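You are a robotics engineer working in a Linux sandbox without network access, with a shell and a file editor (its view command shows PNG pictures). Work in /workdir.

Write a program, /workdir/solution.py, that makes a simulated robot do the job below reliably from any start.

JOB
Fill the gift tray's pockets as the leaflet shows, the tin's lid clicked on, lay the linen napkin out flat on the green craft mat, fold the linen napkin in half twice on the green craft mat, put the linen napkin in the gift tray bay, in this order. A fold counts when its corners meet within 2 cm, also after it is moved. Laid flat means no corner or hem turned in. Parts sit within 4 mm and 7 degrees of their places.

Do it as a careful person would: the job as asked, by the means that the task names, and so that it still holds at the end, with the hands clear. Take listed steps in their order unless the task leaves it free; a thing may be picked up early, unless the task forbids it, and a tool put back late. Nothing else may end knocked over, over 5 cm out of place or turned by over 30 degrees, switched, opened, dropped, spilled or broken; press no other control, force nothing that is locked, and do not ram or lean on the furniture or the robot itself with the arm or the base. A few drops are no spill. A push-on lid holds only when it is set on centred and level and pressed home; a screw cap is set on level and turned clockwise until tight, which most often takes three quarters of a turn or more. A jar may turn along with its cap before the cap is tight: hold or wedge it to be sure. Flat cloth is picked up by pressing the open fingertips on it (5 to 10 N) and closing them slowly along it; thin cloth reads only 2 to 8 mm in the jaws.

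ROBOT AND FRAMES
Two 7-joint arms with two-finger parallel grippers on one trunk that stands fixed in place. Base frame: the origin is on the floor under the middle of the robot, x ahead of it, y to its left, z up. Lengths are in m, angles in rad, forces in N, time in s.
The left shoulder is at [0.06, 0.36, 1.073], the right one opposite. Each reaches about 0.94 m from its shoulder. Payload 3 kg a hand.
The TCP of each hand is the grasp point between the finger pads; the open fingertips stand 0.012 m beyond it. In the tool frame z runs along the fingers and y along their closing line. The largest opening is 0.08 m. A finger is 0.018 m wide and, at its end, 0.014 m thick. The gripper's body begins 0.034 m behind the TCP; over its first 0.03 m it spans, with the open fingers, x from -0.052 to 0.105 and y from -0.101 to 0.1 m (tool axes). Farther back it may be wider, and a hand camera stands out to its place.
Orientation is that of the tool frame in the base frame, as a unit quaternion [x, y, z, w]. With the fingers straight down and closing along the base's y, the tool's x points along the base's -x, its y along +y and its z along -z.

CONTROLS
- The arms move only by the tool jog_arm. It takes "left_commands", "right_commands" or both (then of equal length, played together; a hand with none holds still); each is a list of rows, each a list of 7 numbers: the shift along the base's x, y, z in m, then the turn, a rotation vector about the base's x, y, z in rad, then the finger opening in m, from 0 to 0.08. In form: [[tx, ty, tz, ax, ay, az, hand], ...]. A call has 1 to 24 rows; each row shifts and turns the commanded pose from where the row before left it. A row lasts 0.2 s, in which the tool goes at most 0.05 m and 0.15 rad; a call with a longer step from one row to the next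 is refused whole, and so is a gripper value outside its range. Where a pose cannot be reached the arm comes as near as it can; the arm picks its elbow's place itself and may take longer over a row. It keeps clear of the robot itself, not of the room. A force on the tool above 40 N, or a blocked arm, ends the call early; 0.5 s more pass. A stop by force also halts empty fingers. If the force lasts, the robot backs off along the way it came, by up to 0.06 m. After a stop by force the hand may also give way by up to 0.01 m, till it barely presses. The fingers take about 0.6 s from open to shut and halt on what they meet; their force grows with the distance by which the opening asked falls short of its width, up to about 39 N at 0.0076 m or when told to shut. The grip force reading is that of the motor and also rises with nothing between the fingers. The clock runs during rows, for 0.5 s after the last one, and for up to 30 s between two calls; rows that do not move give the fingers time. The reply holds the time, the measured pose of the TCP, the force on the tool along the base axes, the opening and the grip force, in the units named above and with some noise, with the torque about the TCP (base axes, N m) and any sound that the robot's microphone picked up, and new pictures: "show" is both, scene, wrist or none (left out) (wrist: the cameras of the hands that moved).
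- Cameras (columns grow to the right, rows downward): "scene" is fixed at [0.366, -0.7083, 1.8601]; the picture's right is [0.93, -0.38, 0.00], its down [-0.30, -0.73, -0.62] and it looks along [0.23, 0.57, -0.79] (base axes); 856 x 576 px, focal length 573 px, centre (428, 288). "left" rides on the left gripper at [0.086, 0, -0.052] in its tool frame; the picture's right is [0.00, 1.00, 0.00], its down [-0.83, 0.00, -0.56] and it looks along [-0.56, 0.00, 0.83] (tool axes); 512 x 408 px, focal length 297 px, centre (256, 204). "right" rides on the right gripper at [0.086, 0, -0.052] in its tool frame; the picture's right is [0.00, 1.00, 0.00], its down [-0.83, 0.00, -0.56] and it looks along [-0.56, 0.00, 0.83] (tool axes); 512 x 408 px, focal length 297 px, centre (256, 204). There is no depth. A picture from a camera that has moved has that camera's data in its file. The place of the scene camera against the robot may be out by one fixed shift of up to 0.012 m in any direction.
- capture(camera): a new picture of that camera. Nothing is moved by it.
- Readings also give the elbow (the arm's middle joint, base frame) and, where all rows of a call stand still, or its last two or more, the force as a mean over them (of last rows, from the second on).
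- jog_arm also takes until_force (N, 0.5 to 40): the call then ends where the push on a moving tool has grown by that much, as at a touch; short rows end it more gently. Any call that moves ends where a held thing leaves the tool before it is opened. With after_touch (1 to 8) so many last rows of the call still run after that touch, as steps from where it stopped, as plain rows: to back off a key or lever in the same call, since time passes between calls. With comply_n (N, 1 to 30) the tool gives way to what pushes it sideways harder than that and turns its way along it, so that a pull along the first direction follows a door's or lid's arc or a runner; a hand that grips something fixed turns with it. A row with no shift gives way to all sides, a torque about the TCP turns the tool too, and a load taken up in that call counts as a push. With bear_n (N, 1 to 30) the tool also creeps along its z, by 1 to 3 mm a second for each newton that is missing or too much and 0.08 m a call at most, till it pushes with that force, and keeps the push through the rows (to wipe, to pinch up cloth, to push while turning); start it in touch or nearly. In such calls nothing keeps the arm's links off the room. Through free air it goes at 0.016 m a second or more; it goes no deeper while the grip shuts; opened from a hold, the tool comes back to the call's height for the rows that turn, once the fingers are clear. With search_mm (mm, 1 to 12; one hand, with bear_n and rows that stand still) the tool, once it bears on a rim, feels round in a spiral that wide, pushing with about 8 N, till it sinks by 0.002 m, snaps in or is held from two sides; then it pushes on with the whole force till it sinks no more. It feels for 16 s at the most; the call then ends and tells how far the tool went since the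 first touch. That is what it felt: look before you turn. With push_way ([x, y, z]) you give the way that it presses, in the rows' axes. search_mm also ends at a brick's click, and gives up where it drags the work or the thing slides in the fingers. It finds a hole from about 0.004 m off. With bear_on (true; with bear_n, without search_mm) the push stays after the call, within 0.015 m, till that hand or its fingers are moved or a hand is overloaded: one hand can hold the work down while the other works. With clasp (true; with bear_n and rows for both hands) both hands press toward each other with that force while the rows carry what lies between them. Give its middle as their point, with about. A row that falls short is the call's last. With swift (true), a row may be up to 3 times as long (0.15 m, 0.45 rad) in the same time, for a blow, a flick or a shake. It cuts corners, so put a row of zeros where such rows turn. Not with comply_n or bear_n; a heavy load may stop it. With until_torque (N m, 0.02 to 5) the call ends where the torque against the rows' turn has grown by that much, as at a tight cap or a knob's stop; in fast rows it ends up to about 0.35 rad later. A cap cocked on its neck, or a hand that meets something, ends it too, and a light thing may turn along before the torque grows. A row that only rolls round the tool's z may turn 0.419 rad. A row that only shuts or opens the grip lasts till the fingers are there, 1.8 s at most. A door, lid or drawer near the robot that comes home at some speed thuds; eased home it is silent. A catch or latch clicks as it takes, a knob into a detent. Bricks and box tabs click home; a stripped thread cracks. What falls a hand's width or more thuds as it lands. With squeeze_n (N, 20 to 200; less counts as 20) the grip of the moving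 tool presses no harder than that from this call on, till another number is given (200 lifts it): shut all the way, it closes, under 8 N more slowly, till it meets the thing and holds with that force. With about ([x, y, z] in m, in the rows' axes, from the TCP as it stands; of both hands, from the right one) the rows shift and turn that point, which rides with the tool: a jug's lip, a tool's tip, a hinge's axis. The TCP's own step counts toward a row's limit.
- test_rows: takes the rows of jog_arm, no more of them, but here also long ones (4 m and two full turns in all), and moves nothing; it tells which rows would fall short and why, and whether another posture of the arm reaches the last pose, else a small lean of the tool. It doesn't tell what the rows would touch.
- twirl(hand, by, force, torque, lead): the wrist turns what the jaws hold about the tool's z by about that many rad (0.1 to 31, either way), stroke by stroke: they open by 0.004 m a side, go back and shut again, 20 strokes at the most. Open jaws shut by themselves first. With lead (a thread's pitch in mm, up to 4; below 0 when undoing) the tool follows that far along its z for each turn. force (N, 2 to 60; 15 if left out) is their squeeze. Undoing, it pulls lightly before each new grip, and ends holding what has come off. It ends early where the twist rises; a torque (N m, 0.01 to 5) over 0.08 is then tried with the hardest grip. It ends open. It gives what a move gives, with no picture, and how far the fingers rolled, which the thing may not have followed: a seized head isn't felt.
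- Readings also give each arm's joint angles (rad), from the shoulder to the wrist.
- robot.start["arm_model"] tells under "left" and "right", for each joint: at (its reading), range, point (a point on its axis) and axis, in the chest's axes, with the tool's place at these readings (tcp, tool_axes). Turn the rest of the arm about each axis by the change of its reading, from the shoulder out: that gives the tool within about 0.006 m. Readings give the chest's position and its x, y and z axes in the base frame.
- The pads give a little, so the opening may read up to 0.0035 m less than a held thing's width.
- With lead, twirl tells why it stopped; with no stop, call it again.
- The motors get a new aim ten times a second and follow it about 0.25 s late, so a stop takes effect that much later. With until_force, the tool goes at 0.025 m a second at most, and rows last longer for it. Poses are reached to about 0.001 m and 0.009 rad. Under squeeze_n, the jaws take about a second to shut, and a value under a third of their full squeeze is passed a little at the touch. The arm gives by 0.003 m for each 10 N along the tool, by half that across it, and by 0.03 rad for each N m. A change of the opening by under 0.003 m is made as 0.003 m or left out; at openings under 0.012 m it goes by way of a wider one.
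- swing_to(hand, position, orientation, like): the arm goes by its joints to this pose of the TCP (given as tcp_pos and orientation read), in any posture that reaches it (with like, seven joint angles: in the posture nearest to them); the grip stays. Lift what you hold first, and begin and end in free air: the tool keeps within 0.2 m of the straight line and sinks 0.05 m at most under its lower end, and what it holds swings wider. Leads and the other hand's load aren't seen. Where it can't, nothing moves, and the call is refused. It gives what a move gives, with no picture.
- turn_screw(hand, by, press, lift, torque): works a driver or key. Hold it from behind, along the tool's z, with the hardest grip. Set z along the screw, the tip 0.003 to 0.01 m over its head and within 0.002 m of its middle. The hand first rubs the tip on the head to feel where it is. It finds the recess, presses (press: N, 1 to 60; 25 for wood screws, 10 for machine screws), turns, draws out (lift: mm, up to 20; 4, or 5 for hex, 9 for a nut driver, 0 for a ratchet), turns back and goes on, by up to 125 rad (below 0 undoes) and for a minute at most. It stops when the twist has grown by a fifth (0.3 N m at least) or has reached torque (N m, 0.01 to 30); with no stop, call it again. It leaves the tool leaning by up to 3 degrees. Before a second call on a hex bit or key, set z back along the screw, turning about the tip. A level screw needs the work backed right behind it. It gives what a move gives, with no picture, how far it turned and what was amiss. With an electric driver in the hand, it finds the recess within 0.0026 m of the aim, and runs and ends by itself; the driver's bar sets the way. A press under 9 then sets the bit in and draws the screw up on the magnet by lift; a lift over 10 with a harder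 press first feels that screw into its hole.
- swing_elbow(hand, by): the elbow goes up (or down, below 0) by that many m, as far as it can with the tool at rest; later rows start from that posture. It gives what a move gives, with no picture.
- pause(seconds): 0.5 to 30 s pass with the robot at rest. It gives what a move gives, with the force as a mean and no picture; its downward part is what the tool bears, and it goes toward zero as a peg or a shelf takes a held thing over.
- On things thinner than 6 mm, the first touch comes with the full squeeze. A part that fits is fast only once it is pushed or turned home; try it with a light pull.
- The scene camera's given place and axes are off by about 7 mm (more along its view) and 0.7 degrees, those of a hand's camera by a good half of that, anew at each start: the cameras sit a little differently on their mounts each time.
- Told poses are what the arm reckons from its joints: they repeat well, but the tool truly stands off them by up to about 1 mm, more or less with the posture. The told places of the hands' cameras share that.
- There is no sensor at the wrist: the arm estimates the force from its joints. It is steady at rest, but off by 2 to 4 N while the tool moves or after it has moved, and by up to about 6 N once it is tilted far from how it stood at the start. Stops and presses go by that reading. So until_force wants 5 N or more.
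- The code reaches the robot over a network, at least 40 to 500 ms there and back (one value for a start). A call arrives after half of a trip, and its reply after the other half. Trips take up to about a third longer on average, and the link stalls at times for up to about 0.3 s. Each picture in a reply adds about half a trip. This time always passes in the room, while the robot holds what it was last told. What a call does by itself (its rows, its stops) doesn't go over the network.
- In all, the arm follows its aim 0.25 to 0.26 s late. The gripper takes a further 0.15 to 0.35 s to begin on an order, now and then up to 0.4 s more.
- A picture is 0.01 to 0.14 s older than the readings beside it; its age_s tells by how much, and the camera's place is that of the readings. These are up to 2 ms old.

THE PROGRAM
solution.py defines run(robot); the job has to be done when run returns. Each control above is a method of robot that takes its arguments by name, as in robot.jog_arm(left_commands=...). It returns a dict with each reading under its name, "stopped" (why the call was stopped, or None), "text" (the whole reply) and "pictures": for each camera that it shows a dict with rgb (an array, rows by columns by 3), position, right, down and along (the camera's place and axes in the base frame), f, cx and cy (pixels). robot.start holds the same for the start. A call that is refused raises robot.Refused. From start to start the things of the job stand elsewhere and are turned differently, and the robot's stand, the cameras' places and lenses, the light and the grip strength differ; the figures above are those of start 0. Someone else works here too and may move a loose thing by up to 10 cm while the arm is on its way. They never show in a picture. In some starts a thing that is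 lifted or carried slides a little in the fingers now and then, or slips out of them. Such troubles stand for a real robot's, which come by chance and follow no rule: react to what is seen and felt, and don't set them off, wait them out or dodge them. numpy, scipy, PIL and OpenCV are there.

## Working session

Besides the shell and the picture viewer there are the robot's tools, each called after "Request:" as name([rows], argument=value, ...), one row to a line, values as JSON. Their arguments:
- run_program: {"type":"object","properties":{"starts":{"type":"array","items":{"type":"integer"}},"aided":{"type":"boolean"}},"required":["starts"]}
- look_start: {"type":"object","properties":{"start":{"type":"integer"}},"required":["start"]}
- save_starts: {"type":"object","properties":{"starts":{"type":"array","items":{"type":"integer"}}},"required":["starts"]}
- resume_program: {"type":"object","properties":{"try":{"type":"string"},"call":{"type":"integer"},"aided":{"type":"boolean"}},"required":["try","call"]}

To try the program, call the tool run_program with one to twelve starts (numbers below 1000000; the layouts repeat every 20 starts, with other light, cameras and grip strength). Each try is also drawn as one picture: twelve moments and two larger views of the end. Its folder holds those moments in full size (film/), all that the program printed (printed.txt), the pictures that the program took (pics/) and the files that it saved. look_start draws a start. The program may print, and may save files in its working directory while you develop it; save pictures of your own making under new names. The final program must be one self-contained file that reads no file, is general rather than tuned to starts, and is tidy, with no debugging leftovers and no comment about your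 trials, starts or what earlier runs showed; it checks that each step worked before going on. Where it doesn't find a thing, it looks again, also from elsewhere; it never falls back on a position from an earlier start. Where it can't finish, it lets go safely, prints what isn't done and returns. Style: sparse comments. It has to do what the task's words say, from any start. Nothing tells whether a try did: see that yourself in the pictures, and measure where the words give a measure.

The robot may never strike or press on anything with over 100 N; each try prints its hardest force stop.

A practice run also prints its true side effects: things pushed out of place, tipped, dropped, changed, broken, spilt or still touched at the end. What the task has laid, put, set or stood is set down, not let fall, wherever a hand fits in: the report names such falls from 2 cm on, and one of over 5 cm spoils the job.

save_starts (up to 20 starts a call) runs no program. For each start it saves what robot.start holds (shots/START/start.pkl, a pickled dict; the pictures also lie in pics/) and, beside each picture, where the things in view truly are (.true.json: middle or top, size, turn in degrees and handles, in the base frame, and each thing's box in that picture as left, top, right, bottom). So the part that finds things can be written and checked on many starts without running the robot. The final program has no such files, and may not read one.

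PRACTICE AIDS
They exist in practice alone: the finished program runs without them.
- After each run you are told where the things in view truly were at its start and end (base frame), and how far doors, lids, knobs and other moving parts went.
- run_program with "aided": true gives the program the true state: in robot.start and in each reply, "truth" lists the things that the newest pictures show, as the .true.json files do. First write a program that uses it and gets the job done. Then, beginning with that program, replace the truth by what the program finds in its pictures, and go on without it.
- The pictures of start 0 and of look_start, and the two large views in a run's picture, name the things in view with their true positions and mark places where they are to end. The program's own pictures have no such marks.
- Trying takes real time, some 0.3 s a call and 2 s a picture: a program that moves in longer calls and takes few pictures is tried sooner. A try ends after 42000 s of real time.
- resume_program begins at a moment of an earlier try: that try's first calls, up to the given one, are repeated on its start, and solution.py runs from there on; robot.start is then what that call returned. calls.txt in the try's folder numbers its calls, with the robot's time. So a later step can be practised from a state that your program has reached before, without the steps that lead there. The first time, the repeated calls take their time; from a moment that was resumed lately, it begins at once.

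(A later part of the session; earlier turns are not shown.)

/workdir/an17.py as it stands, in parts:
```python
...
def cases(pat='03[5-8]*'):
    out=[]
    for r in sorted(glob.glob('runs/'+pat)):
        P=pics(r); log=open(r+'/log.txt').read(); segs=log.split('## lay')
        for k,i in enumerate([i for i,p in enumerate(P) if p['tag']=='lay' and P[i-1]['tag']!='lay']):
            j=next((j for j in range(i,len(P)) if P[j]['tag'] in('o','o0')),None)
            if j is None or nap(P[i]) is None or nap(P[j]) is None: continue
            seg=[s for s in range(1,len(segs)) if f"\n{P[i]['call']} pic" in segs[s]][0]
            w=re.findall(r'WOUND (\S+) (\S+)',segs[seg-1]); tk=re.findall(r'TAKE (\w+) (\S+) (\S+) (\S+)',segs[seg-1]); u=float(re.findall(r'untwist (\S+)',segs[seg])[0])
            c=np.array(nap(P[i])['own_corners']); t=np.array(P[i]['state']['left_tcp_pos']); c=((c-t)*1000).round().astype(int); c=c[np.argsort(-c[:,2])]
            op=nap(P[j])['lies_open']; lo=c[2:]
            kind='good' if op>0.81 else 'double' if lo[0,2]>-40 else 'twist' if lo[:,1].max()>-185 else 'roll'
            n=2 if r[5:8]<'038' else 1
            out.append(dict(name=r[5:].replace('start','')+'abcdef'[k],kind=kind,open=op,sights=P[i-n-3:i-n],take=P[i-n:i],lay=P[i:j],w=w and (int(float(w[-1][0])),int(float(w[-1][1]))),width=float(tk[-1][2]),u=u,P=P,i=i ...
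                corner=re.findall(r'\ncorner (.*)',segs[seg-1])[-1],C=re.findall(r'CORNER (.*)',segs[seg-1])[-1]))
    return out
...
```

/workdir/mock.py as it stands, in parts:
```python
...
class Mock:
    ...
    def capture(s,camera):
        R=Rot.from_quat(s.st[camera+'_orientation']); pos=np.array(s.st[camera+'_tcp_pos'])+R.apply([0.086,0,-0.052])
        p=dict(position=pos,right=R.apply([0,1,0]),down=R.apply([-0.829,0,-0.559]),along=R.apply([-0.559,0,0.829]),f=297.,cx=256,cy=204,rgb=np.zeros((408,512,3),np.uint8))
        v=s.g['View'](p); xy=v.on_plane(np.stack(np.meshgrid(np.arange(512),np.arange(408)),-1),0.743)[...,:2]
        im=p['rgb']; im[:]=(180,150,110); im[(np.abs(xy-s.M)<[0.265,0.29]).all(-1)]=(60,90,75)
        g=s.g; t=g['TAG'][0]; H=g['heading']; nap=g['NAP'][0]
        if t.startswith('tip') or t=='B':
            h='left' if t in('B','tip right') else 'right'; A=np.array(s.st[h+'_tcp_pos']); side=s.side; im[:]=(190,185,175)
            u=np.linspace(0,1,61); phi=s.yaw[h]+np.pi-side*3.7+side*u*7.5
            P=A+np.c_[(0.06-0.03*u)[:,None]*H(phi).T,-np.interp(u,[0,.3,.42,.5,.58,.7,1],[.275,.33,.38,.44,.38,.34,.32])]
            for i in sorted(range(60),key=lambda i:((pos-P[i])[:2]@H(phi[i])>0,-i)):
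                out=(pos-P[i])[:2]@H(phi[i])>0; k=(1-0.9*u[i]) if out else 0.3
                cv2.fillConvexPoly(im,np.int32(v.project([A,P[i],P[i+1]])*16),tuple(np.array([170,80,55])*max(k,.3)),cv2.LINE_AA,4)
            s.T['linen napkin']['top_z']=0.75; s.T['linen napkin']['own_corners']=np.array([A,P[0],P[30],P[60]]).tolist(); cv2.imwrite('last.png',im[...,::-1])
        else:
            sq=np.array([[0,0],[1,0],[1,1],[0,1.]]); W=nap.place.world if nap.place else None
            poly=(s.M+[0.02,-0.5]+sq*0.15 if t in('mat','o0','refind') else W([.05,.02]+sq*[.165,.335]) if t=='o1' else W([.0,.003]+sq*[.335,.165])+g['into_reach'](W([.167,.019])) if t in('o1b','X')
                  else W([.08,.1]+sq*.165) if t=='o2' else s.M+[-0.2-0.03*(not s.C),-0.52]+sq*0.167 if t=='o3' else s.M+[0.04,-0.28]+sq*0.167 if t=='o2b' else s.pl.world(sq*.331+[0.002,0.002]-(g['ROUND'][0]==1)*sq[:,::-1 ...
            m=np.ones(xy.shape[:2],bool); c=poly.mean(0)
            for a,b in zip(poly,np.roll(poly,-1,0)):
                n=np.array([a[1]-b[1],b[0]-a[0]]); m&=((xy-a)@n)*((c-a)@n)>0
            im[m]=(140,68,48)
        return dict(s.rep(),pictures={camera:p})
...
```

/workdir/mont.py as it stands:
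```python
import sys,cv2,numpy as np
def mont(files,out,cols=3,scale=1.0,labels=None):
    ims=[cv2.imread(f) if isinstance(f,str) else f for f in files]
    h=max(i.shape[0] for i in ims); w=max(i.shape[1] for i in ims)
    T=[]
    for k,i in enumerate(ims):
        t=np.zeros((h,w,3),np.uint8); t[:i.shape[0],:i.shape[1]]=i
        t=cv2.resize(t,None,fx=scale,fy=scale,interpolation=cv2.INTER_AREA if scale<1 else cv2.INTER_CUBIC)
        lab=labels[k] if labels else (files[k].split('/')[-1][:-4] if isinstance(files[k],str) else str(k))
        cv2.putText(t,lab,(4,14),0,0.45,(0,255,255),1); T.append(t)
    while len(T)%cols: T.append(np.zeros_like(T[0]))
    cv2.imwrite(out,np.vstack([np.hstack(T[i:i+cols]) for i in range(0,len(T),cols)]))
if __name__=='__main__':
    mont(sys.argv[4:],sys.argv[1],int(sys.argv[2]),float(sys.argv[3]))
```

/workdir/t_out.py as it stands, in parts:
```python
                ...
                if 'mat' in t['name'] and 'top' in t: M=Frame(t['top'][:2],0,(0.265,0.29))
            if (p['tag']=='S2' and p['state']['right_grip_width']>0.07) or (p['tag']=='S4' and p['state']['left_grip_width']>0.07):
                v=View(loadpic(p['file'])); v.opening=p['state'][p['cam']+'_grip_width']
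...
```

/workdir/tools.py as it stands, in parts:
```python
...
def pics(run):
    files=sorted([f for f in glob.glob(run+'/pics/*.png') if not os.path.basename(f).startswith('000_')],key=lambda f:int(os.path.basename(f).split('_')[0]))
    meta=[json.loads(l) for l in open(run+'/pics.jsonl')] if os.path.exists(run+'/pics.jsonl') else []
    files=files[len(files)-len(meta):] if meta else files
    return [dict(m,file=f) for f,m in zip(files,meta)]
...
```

Request:
run_program(starts=[23,33,20,30,28,25,21,29,34,24,31,26], aided=true)

```text
start 23: the program ran to its end; ended at 807 s after 487 calls; force stops 0; side effects: none; picture: runs/039_start23/film.png
truly, at the start (base frame, m): votive cup middle [0.761, -0.034, 0.757], turned -99.0 degrees; candle tin middle [0.593, -0.198, 0.76], turned -96.0 degrees; sealed scent vial middle [0.505, -0.171, 0.771], turned -41.0 degrees; matchbox middle [0.493, -0.279, 0.758], turned -96.0 degrees; votive candle middle [0.679, -0.232, 0.765], turned -35.0 degrees; tin lid middle [0.436, -0.179, 0.746], turned 97.0 degrees; linen napkin middle [0.776, 0.135, 0.762], its own corners [[0.732, 0.038, 0.745], [0.84, 0.094, 0.741], [0.839, 0.115, 0.75], [0.679, 0.2, 0.756]], 22% lying open; green craft mat top [0.685, 0.55, 0.742], turned -90.0 degrees; gift tray bay top [0.565, 0.107, 0.745], turned -90.0 degrees; wooden gift tray middle [0.565, 0.07, 0.754], turned -90.0 degrees
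truly, at the end (base frame, m): votive cup middle [0.761, -0.034, 0.757], turned -99.0 degrees; candle tin middle [0.593, -0.198, 0.76], turned -96.0 degrees; sealed scent vial middle [0.505, -0.171, 0.771], turned -41.0 degrees; matchbox middle [0.493, -0.279, 0.758], turned -96.0 degrees; votive candle middle [0.679, -0.232, 0.765], turned -35.0 degrees; tin lid middle [0.436, -0.179, 0.746], turned 97.0 degrees; linen napkin middle [0.623, 0.437, 0.743], its own corners [[0.458, 0.604, 0.748], [0.772, 0.587, 0.759], [0.789, 0.268, 0.743], [0.46, 0.278, 0.762]], 100% lying open; green craft mat top [0.685, 0.55, 0.742], turned -90.0 degrees; gift tray bay top [0.565, 0.107, 0.745], turned -90.0 degrees; blue flower glass middle [0.665, -0.425, 0.77], turned -90.0 degrees; wooden gift tray middle [0.565, 0.07, 0.754], turned -90.0 degrees; blue flower glass middle [0.635, -0.51, 0.77], turned -90.0 degrees
| .b22b22b22=50 | ...b18=90 =100 =100 =100 =100 =100 =100 =100 o1:32+ o2:76- | .b18=98 =100 =100 =100 END o wall

start 33: the program ran to its end; ended at 862 s after 425 calls; force stops 0; side effects: none; picture: runs/039_start33/film.png
truly, at the start (base frame, m): votive cup middle [0.565, -0.218, 0.757], turned -53.0 degrees; candle tin middle [0.458, -0.227, 0.76], turned 63.0 degrees; sealed scent vial middle [0.587, -0.102, 0.771], turned 136.0 degrees; matchbox middle [0.332, -0.257, 0.758], turned 76.0 degrees; votive candle middle [0.576, 0.0, 0.765], turned -36.0 degrees; tin lid middle [0.366, -0.16, 0.746], turned -17.0 degrees; linen napkin middle [0.626, 0.135, 0.762], its own corners [[0.582, 0.038, 0.745], [0.69, 0.094, 0.741], [0.689, 0.115, 0.75], [0.529, 0.2, 0.756]], 22% lying open; green craft mat top [0.535, 0.55, 0.742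], turned -90.0 degrees; gift tray bay top [0.415, 0.107, 0.745], turned -90.0 degrees; wooden gift tray middle [0.415, 0.07, 0.754], turned -90.0 degrees; gift set leaflet middle [0.776, -0.11, 0.883], turned -90.0 degrees
truly, at the end (base frame, m): votive cup middle [0.565, -0.218, 0.757], turned -53.0 degrees; candle tin middle [0.458, -0.227, 0.76], turned 63.0 degrees; sealed scent vial middle [0.587, -0.102, 0.771], turned 136.0 degrees; matchbox middle [0.332, -0.257, 0.758], turned 76.0 degrees; votive candle middle [0.576, 0.0, 0.765], turned -36.0 degrees; tin lid middle [0.366, -0.16, 0.746], turned -17.0 degrees; linen napkin middle [0.478, 0.462, 0.746], its own corners [[0.377, 0.614, 0.755], [0.541, 0.583, 0.743], [0.658, 0.311, 0.743], [0.386, 0.308, 0.745]], 72% lying open; green craft mat top [0.535, 0.55, 0.742], turned -90.0 degrees; gift tray bay top [0.415, 0.107, 0.745], turned -90.0 degrees; blue flower glass middle [0.515, -0.425, 0.77], turned -90.0 degrees; blue flower glass middle [0.605, -0.425, 0.77], turned -90.0 degrees; blue flower glass middle [0.485, -0.51, 0.77], turned -90.0 degrees; wooden gift tray middle [0.415, 0.07, 0.754], turned -90.0 degrees; blue flower glass middle [0.575, -0.505, 0.77], turned -90.0 degrees; gift set leaflet middle [0.776, -0.11, 0.883], turned -90.0 degrees; blue flower glass middle [0.665, -0.505, 0.77], turned -90.0 degrees
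| .b17=98 =100 o1:6+ o2:29- C o3:28- DONE@2102 | ..b17=55 | .b23b17=72 END o wall

start 20: the program ran to its end; ended at 0 s after 0 calls; force stops 0; side effects: none; picture: runs/039_start20/film.png
truly, at the start (base frame, m): votive cup middle [0.508, -0.338, 0.757], turned 92.0 degrees; candle tin middle [0.596, -0.443, 0.76], turned -38.0 degrees; sealed scent vial middle [0.672, -0.404, 0.771], turned 170.0 degrees; matchbox middle [0.62, -0.319, 0.758], turned -134.0 degrees; votive candle middle [0.746, -0.225, 0.765], turned -175.0 degrees; tin lid middle [0.479, -0.434, 0.746], turned 150.0 degrees; linen napkin middle [0.776, -0.015, 0.762], its own corners [[0.731, -0.112, 0.745], [0.84, -0.056, 0.741], [0.839, -0.035, 0.75], [0.679, 0.05, 0.756]], 22% lying open; green craft mat top [0.685, 0.4, 0.742], turned -90.0 degrees; gift tray bay top [0.565, -0.043, 0.745], turned -90.0 degrees; wooden gift tray middle [0.565, -0.08, 0.754], turned -90.0 degrees; gift set leaflet middle [0.926, -0.26, 0.883], turned -90.0 degrees
truly, at the end (base frame, m): votive cup middle [0.508, -0.338, 0.757], turned 92.0 degrees; candle tin middle [0.596, -0.443, 0.76], turned -38.0 degrees; sealed scent vial middle [0.672, -0.404, 0.771], turned 170.0 degrees; matchbox middle [0.62, -0.319, 0.758], turned -134.0 degrees; votive candle middle [0.746, -0.225, 0.765], turned -175.0 degrees; tin lid middle [0.479, -0.434, 0.746], turned 150.0 degrees; linen napkin middle [0.776, -0.015, 0.762], its own corners [[0.731, -0.112, 0.745], [0.84, -0.056, 0.741], [0.839, -0.035, 0.75], [0.679, 0.05, 0.756]], 22% lying open; green craft mat top [0.685, 0.4, 0.742], turned -90.0 degrees; gift tray bay top [0.565, -0.043, 0.745], turned -90.0 degrees; wooden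 gift tray middle [0.565, -0.08, 0.754], turned -90.0 degrees; gift set leaflet middle [0.926, -0.26, 0.883], turned -90.0 degrees
Traceback (most recent call last):
  File "solution.py", line 1756, in run
    try: f(robot)
         ~^^^^^^^
  File "solution.py", line 1775, in run
    k = which(robot); i = ORDER.index(k); V.update(fill=i % 4 == 2, b2=[0.051, 0.08][i % 2], lenient=dict(o1=25, o2=50, o3=60), wall=4700, again=3500); log(V)
                          ~~~~~~~~~~~^^^
ValueError: 17 is not in list

start 30: the program ran to its end; ended at 0 s after 0 calls; force stops 0; side effects: none; picture: runs/039_start30/film.png
truly, at the start (base frame, m): votive cup middle [0.674, -0.354, 0.757], turned -152.0 degrees; candle tin middle [0.466, -0.235, 0.76], turned 153.0 degrees; sealed scent vial middle [0.683, -0.142, 0.771], turned 180.0 degrees; matchbox middle [0.672, -0.209, 0.758], turned 166.0 degrees; votive candle middle [0.471, -0.322, 0.765], turned 105.0 degrees; tin lid middle [0.365, -0.192, 0.746], turned -157.0 degrees; linen napkin middle [0.676, 0.085, 0.762], its own corners [[0.632, -0.012, 0.745], [0.74, 0.044, 0.741], [0.739, 0.065, 0.75], [0.579, 0.15, 0.756]], 22% lying open; green craft mat top [0.585, 0.5, 0.742], turned -90.0 degrees; gift tray bay top [0.465, 0.057, 0.745], turned -90.0 degrees; wooden gift tray middle [0.465, 0.02, 0.754], turned -90.0 degrees; gift set leaflet middle [0.823, -0.152, 0.883], turned -89.0 degrees; blue flower glass middle [0.565, -0.475, 0.77], turned -90.0 degrees; blue flower glass middle [0.655, -0.475, 0.77], turned -90.0 degrees
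truly, at the end (base frame, m): votive cup middle [0.674, -0.354, 0.757], turned -152.0 degrees; candle tin middle [0.466, -0.235, 0.76], turned 153.0 degrees; sealed scent vial middle [0.683, -0.142, 0.771], turned 180.0 degrees; matchbox middle [0.672, -0.209, 0.758], turned 166.0 degrees; votive candle middle [0.471, -0.322, 0.765], turned 105.0 degrees; tin lid middle [0.365, -0.192, 0.746], turned -157.0 degrees; linen napkin middle [0.676, 0.085, 0.762], its own corners [[0.632, -0.012, 0.745], [0.74, 0.044, 0.741], [0.739, 0.065, 0.75], [0.579, 0.15, 0.756]], 22% lying open; green craft mat top [0.585, 0.5, 0.742], turned -90.0 degrees; gift tray bay top [0.465, 0.057, 0.745], turned -90.0 degrees; wooden gift tray middle [0.465, 0.02, 0.754], turned -90.0 degrees; gift set leaflet middle [0.823, -0.152, 0.883], turned -89.0 degrees; blue flower glass middle [0.565, -0.475, 0.77], turned -90.0 degrees; blue flower glass middle [0.655, -0.475, 0.77], turned -90.0 degrees
Traceback (most recent call last):
  File "solution.py", line 1756, in run
    try: f(robot)
         ~^^^^^^^
  File "solution.py", line 1775, in run
    k = which(robot); i = ORDER.index(k); V.update(fill=i % 4 == 2, b2=[0.051, 0.08][i % 2], lenient=dict(o1=25, o2=50, o3=60), wall=4700, again=3500); log(V)
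                          ~~~~~~~~~~~^^^
ValueError: 18 is not in list

start 28: the program ran to its end; ended at 823 s after 393 calls; force stops 0; side effects: gift napkin is still touched; picture: runs/039_start28/film.png
truly, at the start (base frame, m): votive cup middle [0.778, -0.318, 0.757], turned 174.0 degrees; candle tin middle [0.584, -0.365, 0.76], turned -40.0 degrees; sealed scent vial middle [0.519, -0.469, 0.771], turned 91.0 degrees; matchbox middle [0.461, -0.464, 0.758], turned -105.0 degrees; votive candle middle [0.711, -0.451, 0.765], turned -81.0 degrees; tin lid middle [0.48, -0.34, 0.746], turned 174.0 degrees; linen napkin middle [0.776, -0.065, 0.762], its own corners [[0.731, -0.162, 0.745], [0.84, -0.106, 0.741], [0.839, -0.085, 0.75], [0.679, 0.0, 0.756]], 22% lying open; green craft mat top [0.685, 0.35, 0.742], turned -90.0 degrees; gift tray bay top [0.565, -0.093, 0.745], turned -90.0 degrees; wooden gift tray middle [0.565, -0.13, 0.754], turned -90.0 degrees; gift set leaflet middle [0.925, -0.302, 0.883], turned -90.0 degrees; blue flower glass middle [0.665, -0.625, 0.77], turned -90.0 degrees; blue flower glass middle [0.755, -0.625, 0.77], turned -90.0 degrees
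truly, at the end (base frame, m): votive cup middle [0.778, -0.318, 0.757], turned 174.0 degrees; candle tin middle [0.584, -0.365, 0.76], turned -40.0 degrees; sealed scent vial middle [0.519, -0.469, 0.771], turned 91.0 degrees; matchbox middle [0.461, -0.464, 0.758], turned -105.0 degrees; votive candle middle [0.711, -0.451, 0.765], turned -81.0 degrees; tin lid middle [0.48, -0.34, 0.746], turned 174.0 degrees; linen napkin middle [0.479, 0.132, 1.33], its own corners [[0.478, 0.094, 1.128], [0.437, 0.175, 1.266], [0.426, 0.151, 1.443], [0.458, 0.087, 1.231]], 9% lying open; green craft mat top [0.685, 0.35, 0.742], turned -90.0 degrees; gift tray bay top [0.565, -0.093, 0.745], turned -90.0 degrees; blue flower glass middle [0.665, -0.625, 0.77], turned -90.0 degrees; wooden gift tray middle [0.565, -0.13, 0.754], turned -90.0 degrees; blue flower glass middle [0.635, -0.71, 0.77], turned -90.0 degrees
| .b17=97 =98 o1:6+ o2:75- | .b17=99 =100 o1:6+ o2:112- | .b20=46 | WALL

start 25: the program ran to its end; ended at 0 s after 0 calls; force stops 0; side effects: none; picture: runs/039_start25/film.png
truly, at the start (base frame, m): votive cup middle [0.483, -0.305, 0.757], turned 3.0 degrees; candle tin middle [0.415, -0.437, 0.76], turned 149.0 degrees; sealed scent vial middle [0.609, -0.315, 0.771], turned -116.0 degrees; matchbox middle [0.604, -0.382, 0.758], turned -148.0 degrees; votive candle middle [0.589, -0.201, 0.765], turned 43.0 degrees; tin lid middle [0.332, -0.335, 0.746], turned -162.0 degrees; linen napkin middle [0.626, -0.015, 0.762], its own corners [[0.581, -0.112, 0.745], [0.69, -0.056, 0.741], [0.689, -0.035, 0.75], [0.529, 0.05, 0.756]], 22% lying open; green craft mat top [0.535, 0.4, 0.742], turned -90.0 degrees; gift tray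 bay top [0.415, -0.043, 0.745], turned -90.0 degrees; gift set leaflet middle [0.776, -0.26, 0.883], turned -90.0 degrees; wooden gift tray middle [0.415, -0.08, 0.754], turned -90.0 degrees
truly, at the end (base frame, m): votive cup middle [0.483, -0.305, 0.757], turned 3.0 degrees; candle tin middle [0.415, -0.437, 0.76], turned 149.0 degrees; sealed scent vial middle [0.609, -0.315, 0.771], turned -116.0 degrees; matchbox middle [0.604, -0.382, 0.758], turned -148.0 degrees; votive candle middle [0.589, -0.201, 0.765], turned 43.0 degrees; tin lid middle [0.332, -0.335, 0.746], turned -162.0 degrees; linen napkin middle [0.626, -0.015, 0.762], its own corners [[0.581, -0.112, 0.745], [0.69, -0.056, 0.741], [0.689, -0.035, 0.75], [0.529, 0.05, 0.756]], 22% lying open; green craft mat top [0.535, 0.4, 0.742], turned -90.0 degrees; gift tray bay top [0.415, -0.043, 0.745], turned -90.0 degrees; gift set leaflet middle [0.776, -0.26, 0.883], turned -90.0 degrees; wooden gift tray middle [0.415, -0.08, 0.754], turned -90.0 degrees
Traceback (most recent call last):
  File "solution.py", line 1756, in run
    try: f(robot)
         ~^^^^^^^
  File "solution.py", line 1775, in run
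    k = which(robot); i = ORDER.index(k); V.update(fill=i % 4 == 2, b2=[0.051, 0.08][i % 2], lenient=dict(o1=25, o2=50, o3=60), wall=4700, again=3500); log(V)
                          ~~~~~~~~~~~^^^
ValueError: 18 is not in list

start 21: the program ran to its end; ended at 0 s after 0 calls; force stops 0; side effects: none; picture: runs/039_start21/film.png
truly, at the start (base frame, m): votive cup middle [0.532, -0.449, 0.757], turned 90.0 degrees; candle tin middle [0.453, -0.51, 0.76], turned 160.0 degrees; sealed scent vial middle [0.615, -0.415, 0.771], turned -29.0 degrees; matchbox middle [0.431, -0.372, 0.758], turned -137.0 degrees; votive candle middle [0.598, -0.321, 0.765], turned -151.0 degrees; tin lid middle [0.345, -0.414, 0.746], turned -131.0 degrees; linen napkin middle [0.626, -0.115, 0.762], its own corners [[0.581, -0.212, 0.745], [0.69, -0.156, 0.741], [0.689, -0.135, 0.75], [0.529, -0.05, 0.756]], 22% lying open; green craft mat top [0.535, 0.3, 0.742], turned -90.0 degrees; gift tray bay top [0.415, -0.143, 0.745], turned -90.0 degrees; gift set leaflet middle [0.777, -0.363, 0.883], turned -90.0 degrees; wooden gift tray middle [0.415, -0.18, 0.754], turned -90.0 degrees; blue flower glass middle [0.605, -0.675, 0.77], turned -90.0 degrees; blue flower glass middle [0.515, -0.675, 0.77], turned -90.0 degrees
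truly, at the end (base frame, m): votive cup middle [0.532, -0.449, 0.757], turned 90.0 degrees; candle tin middle [0.453, -0.51, 0.76], turned 160.0 degrees; sealed scent vial middle [0.615, -0.415, 0.771], turned -29.0 degrees; matchbox middle [0.431, -0.372, 0.758], turned -137.0 degrees; votive candle middle [0.598, -0.321, 0.765], turned -151.0 degrees; tin lid middle [0.345, -0.414, 0.746], turned -131.0 degrees; linen napkin middle [0.626, -0.115, 0.762], its own corners [[0.581, -0.212, 0.745], [0.69, -0.156, 0.741], [0.689, -0.135, 0.75], [0.529, -0.05, 0.756]], 22% lying open; green craft mat top [0.535, 0.3, 0.742], turned -90.0 degrees; gift tray bay top [0.415, -0.143, 0.745], turned -90.0 degrees; gift set leaflet middle [0.777, -0.363, 0.883], turned -90.0 degrees; wooden gift tray middle [0.415, -0.18, 0.754], turned -90.0 degrees; blue flower glass middle [0.605, -0.675, 0.77], turned -90.0 degrees; blue flower glass middle [0.515, -0.675, 0.77], turned -90.0 degrees
Traceback (most recent call last):
  File "solution.py", line 1756, in run
    try: f(robot)
         ~^^^^^^^
  File "solution.py", line 1775, in run
    k = which(robot); i = ORDER.index(k); V.update(fill=i % 4 == 2, b2=[0.051, 0.08][i % 2], lenient=dict(o1=25, o2=50, o3=60), wall=4700, again=3500); log(V)
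                          ~~~~~~~~~~~^^^
ValueError: 19 is not in list

start 29: the program ran to its end; ended at 0 s after 0 calls; force stops 0; side effects: none; picture: runs/039_start29/film.png
truly, at the start (base frame, m): votive cup middle [0.63, -0.472, 0.757], turned 68.0 degrees; candle tin middle [0.646, -0.353, 0.76], turned 168.0 degrees; sealed scent vial middle [0.698, -0.198, 0.771], turned -1.0 degrees; matchbox middle [0.352, -0.392, 0.758], turned 131.0 degrees; votive candle middle [0.627, -0.232, 0.765], turned -11.0 degrees; tin lid middle [0.473, -0.409, 0.746], turned 142.0 degrees; linen napkin middle [0.676, -0.065, 0.762], its own corners [[0.631, -0.162, 0.745], [0.74, -0.106, 0.741], [0.739, -0.085, 0.75], [0.579, 0.0, 0.756]], 22% lying open; green craft mat top [0.585, 0.35, 0.742], turned -90.0 degrees; gift tray bay top [0.465, -0.093, 0.745], turned -90.0 degrees; gift set leaflet middle [0.826, -0.31, 0.883], turned -90.0 degrees; wooden gift tray middle [0.465, -0.13, 0.754], turned -90.0 degrees; blue flower glass middle [0.565, -0.625, 0.77], turned -90.0 degrees; blue flower glass middle [0.655, -0.625, 0.77], turned -90.0 degrees
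truly, at the end (base frame, m): votive cup middle [0.63, -0.472, 0.757], turned 68.0 degrees; candle tin middle [0.646, -0.353, 0.76], turned 168.0 degrees; sealed scent vial middle [0.698, -0.198, 0.771], turned -1.0 degrees; matchbox middle [0.352, -0.392, 0.758], turned 131.0 degrees; votive candle middle [0.627, -0.232, 0.765], turned -11.0 degrees; tin lid middle [0.473, -0.409, 0.746], turned 142.0 degrees; linen napkin middle [0.676, -0.065, 0.762], its own corners [[0.631, -0.162, 0.745], [0.74, -0.106, 0.741], [0.739, -0.085, 0.75], [0.579, 0.0, 0.756]], 22% lying open; green craft mat top [0.585, 0.35, 0.742], turned -90.0 degrees; gift tray bay top [0.465, -0.093, 0.745], turned -90.0 degrees; gift set leaflet middle [0.826, -0.31, 0.883], turned -90.0 degrees; wooden gift tray middle [0.465, -0.13, 0.754], turned -90.0 degrees; blue flower glass middle [0.565, -0.625, 0.77], turned -90.0 degrees; blue flower glass middle [0.655, -0.625, 0.77], turned -90.0 degrees
Traceback (most recent call last):
  File "solution.py", line 1756, in run
    try: f(robot)
         ~^^^^^^^
  File "solution.py", line 1775, in run
    k = which(robot); i = ORDER.index(k); V.update(fill=i % 4 == 2, b2=[0.051, 0.08][i % 2], lenient=dict(o1=25, o2=50, o3=60), wall=4700, again=3500); log(V)
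                          ~~~~~~~~~~~^^^
ValueError: 7 is not in list

start 34: the program ran to its end; ended at 0 s after 0 calls; force stops 0; side effects: none; picture: runs/039_start34/film.png
truly, at the start (base frame, m): votive cup middle [0.675, -0.334, 0.757], turned 25.0 degrees; candle tin middle [0.345, -0.412, 0.76], turned 135.0 degrees; sealed scent vial middle [0.638, -0.412, 0.771], turned 144.0 degrees; matchbox middle [0.48, -0.37, 0.758], turned -15.0 degrees; votive candle middle [0.617, -0.218, 0.765], turned 87.0 degrees; tin lid middle [0.561, -0.339, 0.746], turned 86.0 degrees; linen napkin middle [0.676, -0.015, 0.762], its own corners [[0.631, -0.112, 0.745], [0.74, -0.056, 0.741], [0.739, -0.035, 0.75], [0.579, 0.05, 0.756]], 22% lying open; green craft mat top [0.585, 0.4, 0.742], turned -90.0 degrees; gift tray bay top [0.465, -0.043, 0.745], turned -90.0 degrees; wooden gift tray middle [0.465, -0.08, 0.754], turned -90.0 degrees; gift set leaflet middle [0.826, -0.26, 0.883], turned -90.0 degrees; blue flower glass middle [0.565, -0.575, 0.77], turned -90.0 degrees
truly, at the end (base frame, m): votive cup middle [0.675, -0.334, 0.757], turned 25.0 degrees; candle tin middle [0.345, -0.412, 0.76], turned 135.0 degrees; sealed scent vial middle [0.638, -0.412, 0.771], turned 144.0 degrees; matchbox middle [0.48, -0.37, 0.758], turned -15.0 degrees; votive candle middle [0.617, -0.218, 0.765], turned 87.0 degrees; tin lid middle [0.561, -0.339, 0.746], turned 86.0 degrees; linen napkin middle [0.676, -0.015, 0.762], its own corners [[0.631, -0.112, 0.745], [0.74, -0.056, 0.741], [0.739, -0.035, 0.75], [0.579, 0.05, 0.756]], 22% lying open; green craft mat top [0.585, 0.4, 0.742], turned -90.0 degrees; gift tray bay top [0.465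, -0.043, 0.745], turned -90.0 degrees; wooden gift tray middle [0.465, -0.08, 0.754], turned -90.0 degrees; gift set leaflet middle [0.826, -0.26, 0.883], turned -90.0 degrees; blue flower glass middle [0.565, -0.575, 0.77], turned -90.0 degrees
Traceback (most recent call last):
  File "solution.py", line 1756, in run
    try: f(robot)
         ~^^^^^^^
  File "solution.py", line 1775, in run
    k = which(robot); i = ORDER.index(k); V.update(fill=i % 4 == 2, b2=[0.051, 0.08][i % 2], lenient=dict(o1=25, o2=50, o3=60), wall=4700, again=3500); log(V)
                          ~~~~~~~~~~~^^^
ValueError: 17 is not in list

start 24: the program ran to its end; ended at 799 s after 414 calls; force stops 0; side effects: gift napkin is still touched; picture: runs/039_start24/film.png
truly, at the start (base frame, m): votive cup middle [0.721, -0.265, 0.757], turned 170.0 degrees; candle tin middle [0.444, -0.401, 0.76], turned 67.0 degrees; sealed scent vial middle [0.439, -0.499, 0.771], turned -89.0 degrees; matchbox middle [0.662, -0.492, 0.758], turned 98.0 degrees; votive candle middle [0.526, -0.434, 0.765], turned 120.0 degrees; tin lid middle [0.507, -0.518, 0.746], turned -20.0 degrees; linen napkin middle [0.726, -0.115, 0.762], its own corners [[0.681, -0.212, 0.745], [0.79, -0.156, 0.741], [0.789, -0.135, 0.75], [0.629, -0.05, 0.756]], 22% lying open; green craft mat top [0.635, 0.3, 0.742], turned -90.0 degrees; gift tray bay top [0.515, -0.143, 0.745], turned -90.0 degrees; wooden gift tray middle [0.515, -0.18, 0.754], turned -90.0 degrees; gift set leaflet middle [0.876, -0.36, 0.883], turned -90.0 degrees
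truly, at the end (base frame, m): votive cup middle [0.721, -0.265, 0.757], turned 170.0 degrees; candle tin middle [0.444, -0.401, 0.76], turned 67.0 degrees; sealed scent vial middle [0.439, -0.499, 0.771], turned -89.0 degrees; matchbox middle [0.662, -0.492, 0.758], turned 98.0 degrees; votive candle middle [0.526, -0.434, 0.765], turned 120.0 degrees; tin lid middle [0.507, -0.518, 0.746], turned -20.0 degrees; linen napkin middle [0.478, 0.107, 1.229], its own corners [[0.48, 0.074, 1.081], [0.473, 0.054, 1.042], [0.497, 0.168, 1.244], [0.502, 0.172, 1.322]], 12% lying open; gift tray bay top [0.515, -0.143, 0.745], turned -90.0 degrees; wooden gift tray middle [0.515, -0.18, 0.754], turned -90.0 degrees
| .b18=97 =100 o1:7+ o2:43- o2b:42- C C o3:32- DONE@2303 | ..!tip left fell short; | .b0b0WALL

start 31: the program ran to its end; ended at 0 s after 0 calls; force stops 0; side effects: none; picture: runs/039_start31/film.png
truly, at the start (base frame, m): votive cup middle [0.45, -0.353, 0.757], turned -11.0 degrees; candle tin middle [0.664, -0.33, 0.76], turned -89.0 degrees; sealed scent vial middle [0.585, -0.439, 0.771], turned -143.0 degrees; matchbox middle [0.475, -0.431, 0.758], turned 53.0 degrees; votive candle middle [0.704, -0.15, 0.765], turned -119.0 degrees; tin lid middle [0.574, -0.312, 0.746], turned -103.0 degrees; linen napkin middle [0.726, -0.015, 0.762], its own corners [[0.681, -0.112, 0.745], [0.79, -0.056, 0.741], [0.789, -0.035, 0.75], [0.629, 0.05, 0.756]], 22% lying open; green craft mat top [0.635, 0.4, 0.742], turned -90.0 degrees; gift tray bay top [0.515, -0.043, 0.745], turned -90.0 degrees; wooden gift tray middle [0.515, -0.08, 0.754], turned -90.0 degrees; gift set leaflet middle [0.876, -0.26, 0.883], turned -90.0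 degrees
truly, at the end (base frame, m): votive cup middle [0.45, -0.353, 0.757], turned -11.0 degrees; candle tin middle [0.664, -0.33, 0.76], turned -89.0 degrees; sealed scent vial middle [0.585, -0.439, 0.771], turned -143.0 degrees; matchbox middle [0.475, -0.431, 0.758], turned 53.0 degrees; votive candle middle [0.704, -0.15, 0.765], turned -119.0 degrees; tin lid middle [0.574, -0.312, 0.746], turned -103.0 degrees; linen napkin middle [0.726, -0.015, 0.762], its own corners [[0.681, -0.112, 0.745], [0.79, -0.056, 0.741], [0.789, -0.035, 0.75], [0.629, 0.05, 0.756]], 22% lying open; green craft mat top [0.635, 0.4, 0.742], turned -90.0 degrees; gift tray bay top [0.515, -0.043, 0.745], turned -90.0 degrees; wooden gift tray middle [0.515, -0.08, 0.754], turned -90.0 degrees; gift set leaflet middle [0.876, -0.26, 0.883], turned -90.0 degrees
Traceback (most recent call last):
  File "solution.py", line 1756, in run
    try: f(robot)
         ~^^^^^^^
  File "solution.py", line 1775, in run
    k = which(robot); i = ORDER.index(k); V.update(fill=i % 4 == 2, b2=[0.051, 0.08][i % 2], lenient=dict(o1=25, o2=50, o3=60), wall=4700, again=3500); log(V)
                          ~~~~~~~~~~~^^^
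ValueError: 7 is not in list

start 26: the program ran to its end; ended at 814 s after 479 calls; force stops 0; side effects: none; picture: runs/039_start26/film.png
truly, at the start (base frame, m): votive cup middle [0.606, -0.3, 0.757], turned 101.0 degrees; candle tin middle [0.448, -0.435, 0.76], turned -23.0 degrees; sealed scent vial middle [0.37, -0.523, 0.771], turned -58.0 degrees; matchbox middle [0.588, -0.438, 0.758], turned 22.0 degrees; votive candle middle [0.346, -0.327, 0.765], turned 159.0 degrees; tin lid middle [0.326, -0.438, 0.746], turned -118.0 degrees; linen napkin middle [0.626, -0.065, 0.762], its own corners [[0.581, -0.162, 0.745], [0.69, -0.106, 0.741], [0.689, -0.085, 0.75], [0.529, 0.0, 0.756]], 22% lying open; green craft mat top [0.535, 0.35, 0.742], turned -90.0 degrees; gift tray bay top [0.415, -0.093, 0.745], turned -90.0 degrees; gift set leaflet middle [0.776, -0.31, 0.883], turned -90.0 degrees; wooden gift tray middle [0.415, -0.13, 0.754], turned -90.0 degrees; blue flower glass middle [0.515, -0.625, 0.77], turned -90.0 degrees; blue flower glass middle [0.605, -0.625, 0.77], turned -90.0 degrees; blue flower glass middle [0.575, -0.705, 0.77], turned -90.0 degrees
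truly, at the end (base frame, m): votive cup middle [0.606, -0.3, 0.757], turned 101.0 degrees; candle tin middle [0.448, -0.435, 0.76], turned -23.0 degrees; sealed scent vial middle [0.37, -0.523, 0.771], turned -58.0 degrees; matchbox middle [0.588, -0.438, 0.758], turned 22.0 degrees; votive candle middle [0.346, -0.327, 0.765], turned 159.0 degrees; tin lid middle [0.326, -0.438, 0.746], turned -118.0 degrees; linen napkin middle [0.415, -0.09, 0.748], its own corners [[0.494, -0.013, 0.749], [0.492, -0.01, 0.746], [0.487, -0.004, 0.746], [0.497, -0.015, 0.753]], 26% lying open; green craft mat top [0.535, 0.35, 0.742], turned -90.0 degrees; gift tray bay top [0.415, -0.093, 0.745], turned -90.0 degrees; wooden gift tray middle [0.415, -0.13, 0.754], turned -90.0 degrees; blue flower glass middle [0.515, -0.625, 0.77], turned -90.0 degrees; blue flower glass middle [0.605, -0.625, 0.77], turned -90.0 degrees; blue flower glass middle [0.485, -0.71, 0.77], turned -90.0 degrees; blue flower glass middle [0.575, -0.705, 0.77], turned -90.0 degrees; gift set leaflet middle [0.776, -0.31, 0.883], turned -90.0 degrees; blue flower glass middle [0.665, -0.705, 0.77], turned -90.0 degrees
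| .b18=99 =99 o1:8+ o2:69- | .b18=95 =95 =95 | .comb b18=95 | .b16=97 =98 o1:9+ o2:15+ C o3:16- DONE@5148
```

```bash
cd /workdir; for k in 23 33 28 24 26; do d=runs/039_start$k; echo "== $k $(grep -o "'b2': [0-9.]*" $d/log.txt)"; grep -E "^SHAPE o[123]|^GAPS|^BAY|^TROUBLE" $d/log.txt | sed -E 's/, / /g; s/ at .* open/ open/; s/ true .*top/ top/' | cut -c1-150; done; python3 tools.py '039_start28,039_start24,039_start33,039_start26' F2,o2,o1b 12 0.34
```

```text
== 23 'b2': 0.051
TROUBLE o the napkin does not lie flat
SHAPE o1 [339 170 331 167] skew -5 dent 6.9 blunt [2 5 1 1] area 0.502 open 0.49 top 18
GAPS o1 32 True [[7 -172 -1] [-15 -148 -1] [1 160 -1] [5 160 4]] 18
SHAPE o1b [169 338 169 330] skew 4 dent 4.5 blunt [0 2 3 2] area 0.502 open 0.51 top 15
GAPS o1b 32 True [[171 4 -1] [148 -19 -1] [-160 6 -1] [-160 10 3]] 15
SHAPE o2 [170 189 190 171] skew 42 dent 13.1 blunt [1 15 3 1] area 0.284 open 0.28 top 34
GAPS o2 76 False [[25 43 3] [19 -33 7] [-14 -15 -4] [-32 4 -4]] 34
TROUBLE o2 the napkin's corners do not meet
TROUBLE o the napkin does not lie flat
TROUBLE wall
== 33 'b2': 0.051
SHAPE o1 [336 168 336 166] skew -1 dent 4.2 blunt [2 2 3 1] area 0.499 open 0.52 top 15
GAPS o1 6 True [[3 -170 1] [1 167 0] [-5 168 0] [2 -164 0]] 15
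SHAPE o1b [168 337 167 333] skew 0 dent 2.6 blunt [1 3 1 3] area 0.499 open 0.49 top 5
GAPS o1b 6 True [[169 1 1] [-166 3 0] [-167 -3 0] [163 0 0]] 5
SHAPE o2 [163 167 173 173] skew 2 dent 3.9 blunt [1 1 5 1] area 0.255 open 0.27 top 23
GAPS o2 29 False [[6 1 2] [-19 5 -1] [4 -1 -1] [9 -4 1]] 23
SHAPE o2b [163 166 172 173] skew 2 dent 3.5 blunt [1 1 5 1] area 0.253 open 0.26 top 23
GAPS o2b 28 True [[7 0 2] [-18 6 -1] [4 -1 -1] [8 -5 1]] 23
SHAPE o3 [162 167 185 171] skew -10 dent 8.9 blunt [6 2 12 1] area 0.259 open 0.26 top 34
BAY [-0.0123  0.0126] -16.043617535345007 [-0.0061 -0.0071]
SHAPE o3 [163 167 184 173] skew -7 dent 10.0 blunt [5 3 15 0] area 0.260 open 0.27 top 22
BAY [-0.0019  0.0005] -1.8931916559971191 [0.0169 0.0139]
GAPS o3 28 False [[7 -5 1] [-16 11 -1] [3 -1 -2] [8 -6 0]] 22
TROUBLE o the napkin does not lie flat
TROUBLE o the napkin does not lie flat
TROUBLE wall
== 28 'b2': 0.051
SHAPE o1 [337 166 336 167] skew -1 dent 4.1 blunt [1 1 2 1] area 0.501 open 0.5 top 14
GAPS o1 6 True [[3 -170 -1] [1 -164 -1] [-5 167 -1] [1 167 1]] 14
SHAPE o1b [170 336 169 334] skew 1 dent 3.3 blunt [1 1 2 2] area 0.505 open 0.51 top 13
GAPS o1b 7 True [[169 -5 -1] [162 -6 -1] [-166 3 -1] [-166 9 1]] 13
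SHAPE o2 [164 183 196 185] skew 28 dent 16.3 blunt [1 4 18 2] area 0.290 open 0.29 top 41
GAPS o2 75 False [[-2 32 0] [31 -36 0] [-21 -23 0] [-9 26 0]] 41
TROUBLE o2 the napkin's corners do not meet
SHAPE o1 [338 169 338 169] skew 0 dent 2.7 blunt [2 2 4 0] area 0.508 open 0.52 top 6
GAPS o1 6 True [[0 169 0] [-2 -165 0] [0 -171 2] [2 166 0]] 6
SHAPE o1b [168 336 168 336] skew 1 dent 2.1 blunt [1 2 2 4] area 0.504 open 0.52 top 6
GAPS o1b 6 True [[-168 7 0] [164 -9 0] [170 -7 2] [-165 9 0]] 6
SHAPE o2 [162 183 217 228] skew 18 dent 47.3 blunt [2 15 56 5] area 0.307 open 0.3 top 43
GAPS o2 112 False [[-47 -34 0] [49 -55 0] [4 49 2] [-5 40 0]] 43
TROUBLE o2 the napkin's corners do not meet
TROUBLE o the napkin does not lie flat
== 24 'b2': 0.08
SHAPE o1 [336 167 338 168] skew -1 dent 2.9 blunt [1 2 3 2] area 0.503 open 0.5 top 14
GAPS o1 7 True [[3 -170 -1] [1 -166 -1] [-5 169 -1] [1 167 3]] 14
SHAPE o1b [168 337 169 335] skew 1 dent 2.6 blunt [1 1 2 3] area 0.504 open 0.51 top 12
GAPS o1b 6 True [[169 -5 -1] [165 -6 -1] [-168 3 -1] [-166 8 3]] 12
SHAPE o2 [166 166 177 175] skew 3 dent 10.0 blunt [11 7 10 1] area 0.259 open 0.27 top 25
GAPS o2 43 False [[-2 11 1] [-2 9 0] [16 -27 0] [-11 7 0]] 25
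SHAPE o2b [166 163 176 178] skew -3 dent 13.9 blunt [14 3 15 2] area 0.255 open 0.27 top 27
GAPS o2b 42 False [[-3 11 1] [-3 8 0] [17 -25 0] [-12 6 0]] 27
SHAPE o3 [191 177 188 186] skew -15 dent 18.1 blunt [18 2 20 1] area 0.303 open 0.27 top 38
BAY [ 0.0372 -0.0207] 4.090842238827007 [-0.0361 -0.0162]
SHAPE o3 [172 179 195 190] skew -14 dent 21.1 blunt [3 15 26 1] area 0.293 open 0.3 top 31
BAY [0.0011 0.0028] 4.278947036266387 [0.0029 0.0115]
SHAPE o3 [172 180 195 189] skew -14 dent 21.5 blunt [3 17 26 0] area 0.293 open 0.29 top 30
BAY [0.0006 0.0005] 1.7736769140156652 [0.0062 0.0111]
GAPS o3 32 False [[-10 -4 2] [-12 -4 1] [20 -9 -1] [0 16 -1]] 30
TROUBLE tip left a move ended early: fell short
== 26 'b2': 0.051
SHAPE o1 [337 169 339 166] skew -5 dent 3.4 blunt [3 2 4 2] area 0.504 open 0.5 top 15
GAPS o1 8 True [[3 -170 0] [4 167 1] [-4 169 -1] [-1 -166 -1]] 15
SHAPE o1b [168 340 169 337] skew 7 dent 3.5 blunt [1 2 1 5] area 0.507 open 0.52 top 12
GAPS o1b 7 True [[170 -4 0] [-166 9 1] [-168 2 -1] [165 -8 -1]] 12
SHAPE o2 [167 174 187 191] skew 8 dent 17.6 blunt [1 3 20 2] area 0.284 open 0.28 top 28
GAPS o2 69 False [[6 35 6] [-28 6 -2] [-15 -18 -2] [36 -21 -2]] 28
TROUBLE o2 the napkin's corners do not meet
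TROUBLE o the napkin does not lie flat
TROUBLE o the napkin does not lie flat
SHAPE o1 [332 167 338 170] skew -1 dent 3.6 blunt [2 2 2 1] area 0.504 open 0.5 top 13
GAPS o1 9 True [[0 -164 -4] [-5 166 2] [4 167 3] [1 -169 -1]] 13
SHAPE o1b [167 333 170 335] skew 1 dent 1.9 blunt [1 1 3 1] area 0.502 open 0.51 top 10
GAPS o1b 7 True [[163 -7 -4] [-165 3 1] [-166 10 3] [169 -6 -1]] 10
SHAPE o2 [166 169 172 168] skew -3 dent 5.3 blunt [2 2 6 1] area 0.254 open 0.26 top 16
GAPS o2 15 True [[1 -1 1] [-1 -3 -2] [-6 6 -2] [6 -3 4]] 16
SHAPE o2b [165 170 171 168] skew -4 dent 5.2 blunt [3 2 6 0] area 0.253 open 0.26 top 16
GAPS o2b 15 True [[2 0 1] [-1 -2 -2] [-5 6 -2] [6 -3 4]] 16
SHAPE o3 [162 163 180 174] skew 5 dent 7.8 blunt [1 4 11 3] area 0.256 open 0.26 top 20
BAY [-0.0126 -0.0038] -10.452610477254444 [-0.0052  0.0105]
SHAPE o3 [164 166 180 171] skew 0 dent 8.0 blunt [3 3 11 0] area 0.256 open 0.26 top 19
BAY [-0.0008  0.    ] -1.4395715751418865 [0.0182 0.0173]
GAPS o3 16 False [[2 -3 0] [0 0 -3] [-5 6 -3] [5 -5 4]] 19
```

View /workdir/v/a.png

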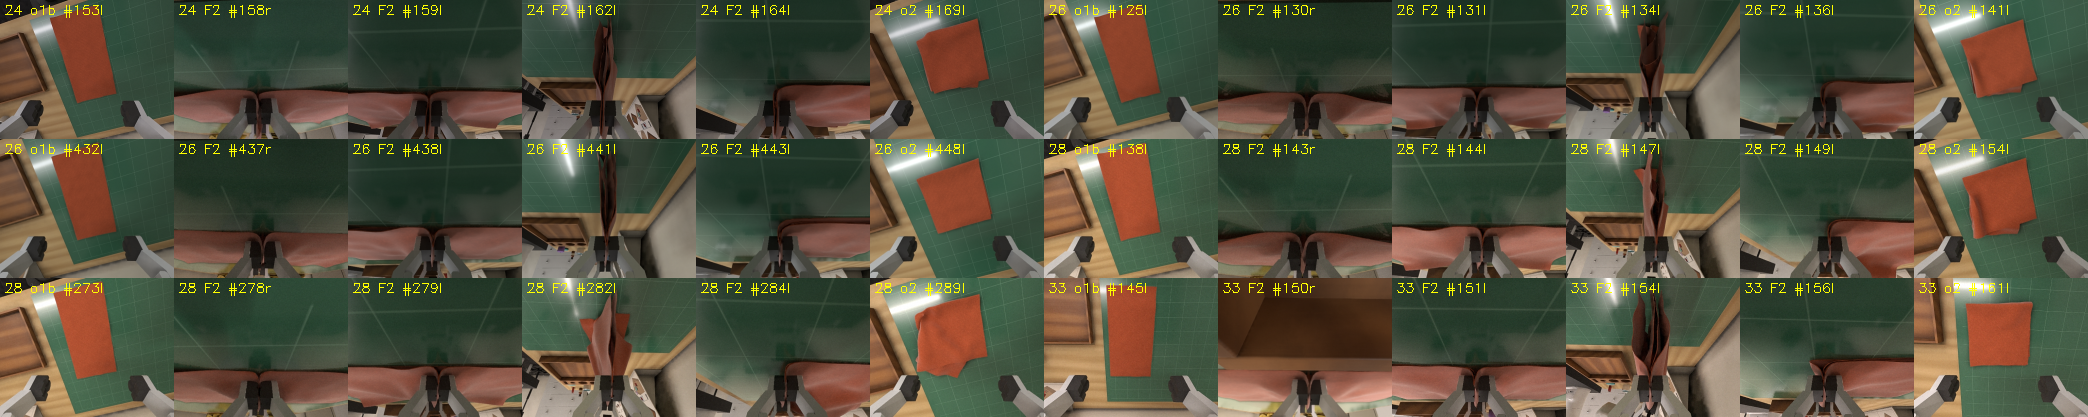

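```bash
cd /workdir; cat > an19.py <<'E'
from tools import *
rows=[]
for r in sorted(sum([glob.glob('runs/'+x) for x in sys.argv[1].split(',')],[])):
    P=pics(r)
    for i,p in enumerate(P):
        if p['tag']=='F2' and (i==0 or P[i-1]['tag']!='F2') and i+4<len(P):
            seg=P[i:i+5]; ims=[]
            for q,(y0,y1,x0,x1) in zip(seg,[(208,408,156,356),(208,408,156,356),(68,408,156,356),(208,408,156,356),(20,360,90,430)]):
                im=cv2.convertScaleAbs(cv2.imread(q['file'])[y0:y1,x0:x1],alpha=1.9 if q['tag']=='F2' else 1.4); ims.append(cv2.resize(im,(int(im.shape[1]*240/im.shape[0]),240),interpolation=cv2.INTER_CUBIC))
            def rel(q):
                n=[t for t in q['truth'] or [] if t['name']=='linen napkin']
                return ((np.array(n[0]['own_corners'])-q['state']['left_tcp_pos'])*1000).round().astype(int).tolist() if n else None
            cv2.putText(ims[0],r[14:]+' #%d'%p['call'],(4,16),0,0.55,(255,255,0),2); rows.append(np.hstack(ims))
            print(r[14:],p['call'],'w',seg[0]['state']['right_grip_width'],seg[1]['state']['left_grip_width'],'pinch',rel(seg[1]),'hang',rel(seg[2]))
if len(rows)%2: rows.append(rows[0]*0)
cv2.imwrite('v/a.png',np.vstack([np.hstack(rows[i:i+2]) for i in range(0,len(rows),2)]))
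E
python3 an19.py '039_start2[3468],039_start33,038_start11'
```

```text
11 126 w 0.0047 0.0056 pinch [[132, 15, -11], [129, 9, -13], [-124, 23, -15], [-123, 23, -10]] hang [[10, 23, -147], [9, 14, -144], [-12, 22, -146], [-19, 21, -144]]
23 360 w 0.0043 0.0047 pinch [[149, 13, -14], [133, -10, -15], [-154, 12, -15], [-144, 19, -11]] hang [[8, 0, -166], [-9, -61, -174], [-30, -48, -184], [-29, 4, -164]]
24 158 w 0.0042 0.0039 pinch [[132, 17, -15], [131, 14, -15], [-133, 17, -15], [-127, 23, -11]] hang [[5, 21, -147], [1, 17, -149], [-12, -15, -168], [-14, 14, -146]]
26 130 w 0.0033 0.0024 pinch [[148, 15, -15], [-144, 24, -14], [-158, 11, -15], [154, 5, -15]] hang [[29, 17, -163], [-15, 16, -164], [-31, -22, -183], [16, -26, -183]]
26 437 w 0.0027 0.0032 pinch [[145, 8, -15], [-143, 21, -10], [-143, 27, -8], [149, 8, -12]] hang [[5, 15, -162], [-15, 11, -159], [-18, 20, -164], [15, 15, -165]]
28 143 w 0.0042 0.0022 pinch [[148, 14, -15], [152, 4, -15], [-154, 16, -15], [-142, 26, -14]] hang [[10, 19, -165], [10, -35, -183], [-45, -40, -183], [-9, 17, -163]]
28 278 w 0.0017 0.002 pinch [[-158, 18, -15], [153, 3, -15], [150, 9, -14], [-144, 24, -15]] hang [[-73, -70, -183], [50, -49, -183], [13, 14, -165], [2, 6, -165]]
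33 150 w 0.0027 0.0034 pinch [[145, 20, -14], [-142, 22, -15], [-146, 18, -15], [143, 19, -15]] hang [[15, 13, -161], [-25, 17, -156], [-4, 15, -166], [2, 14, -166]]
```

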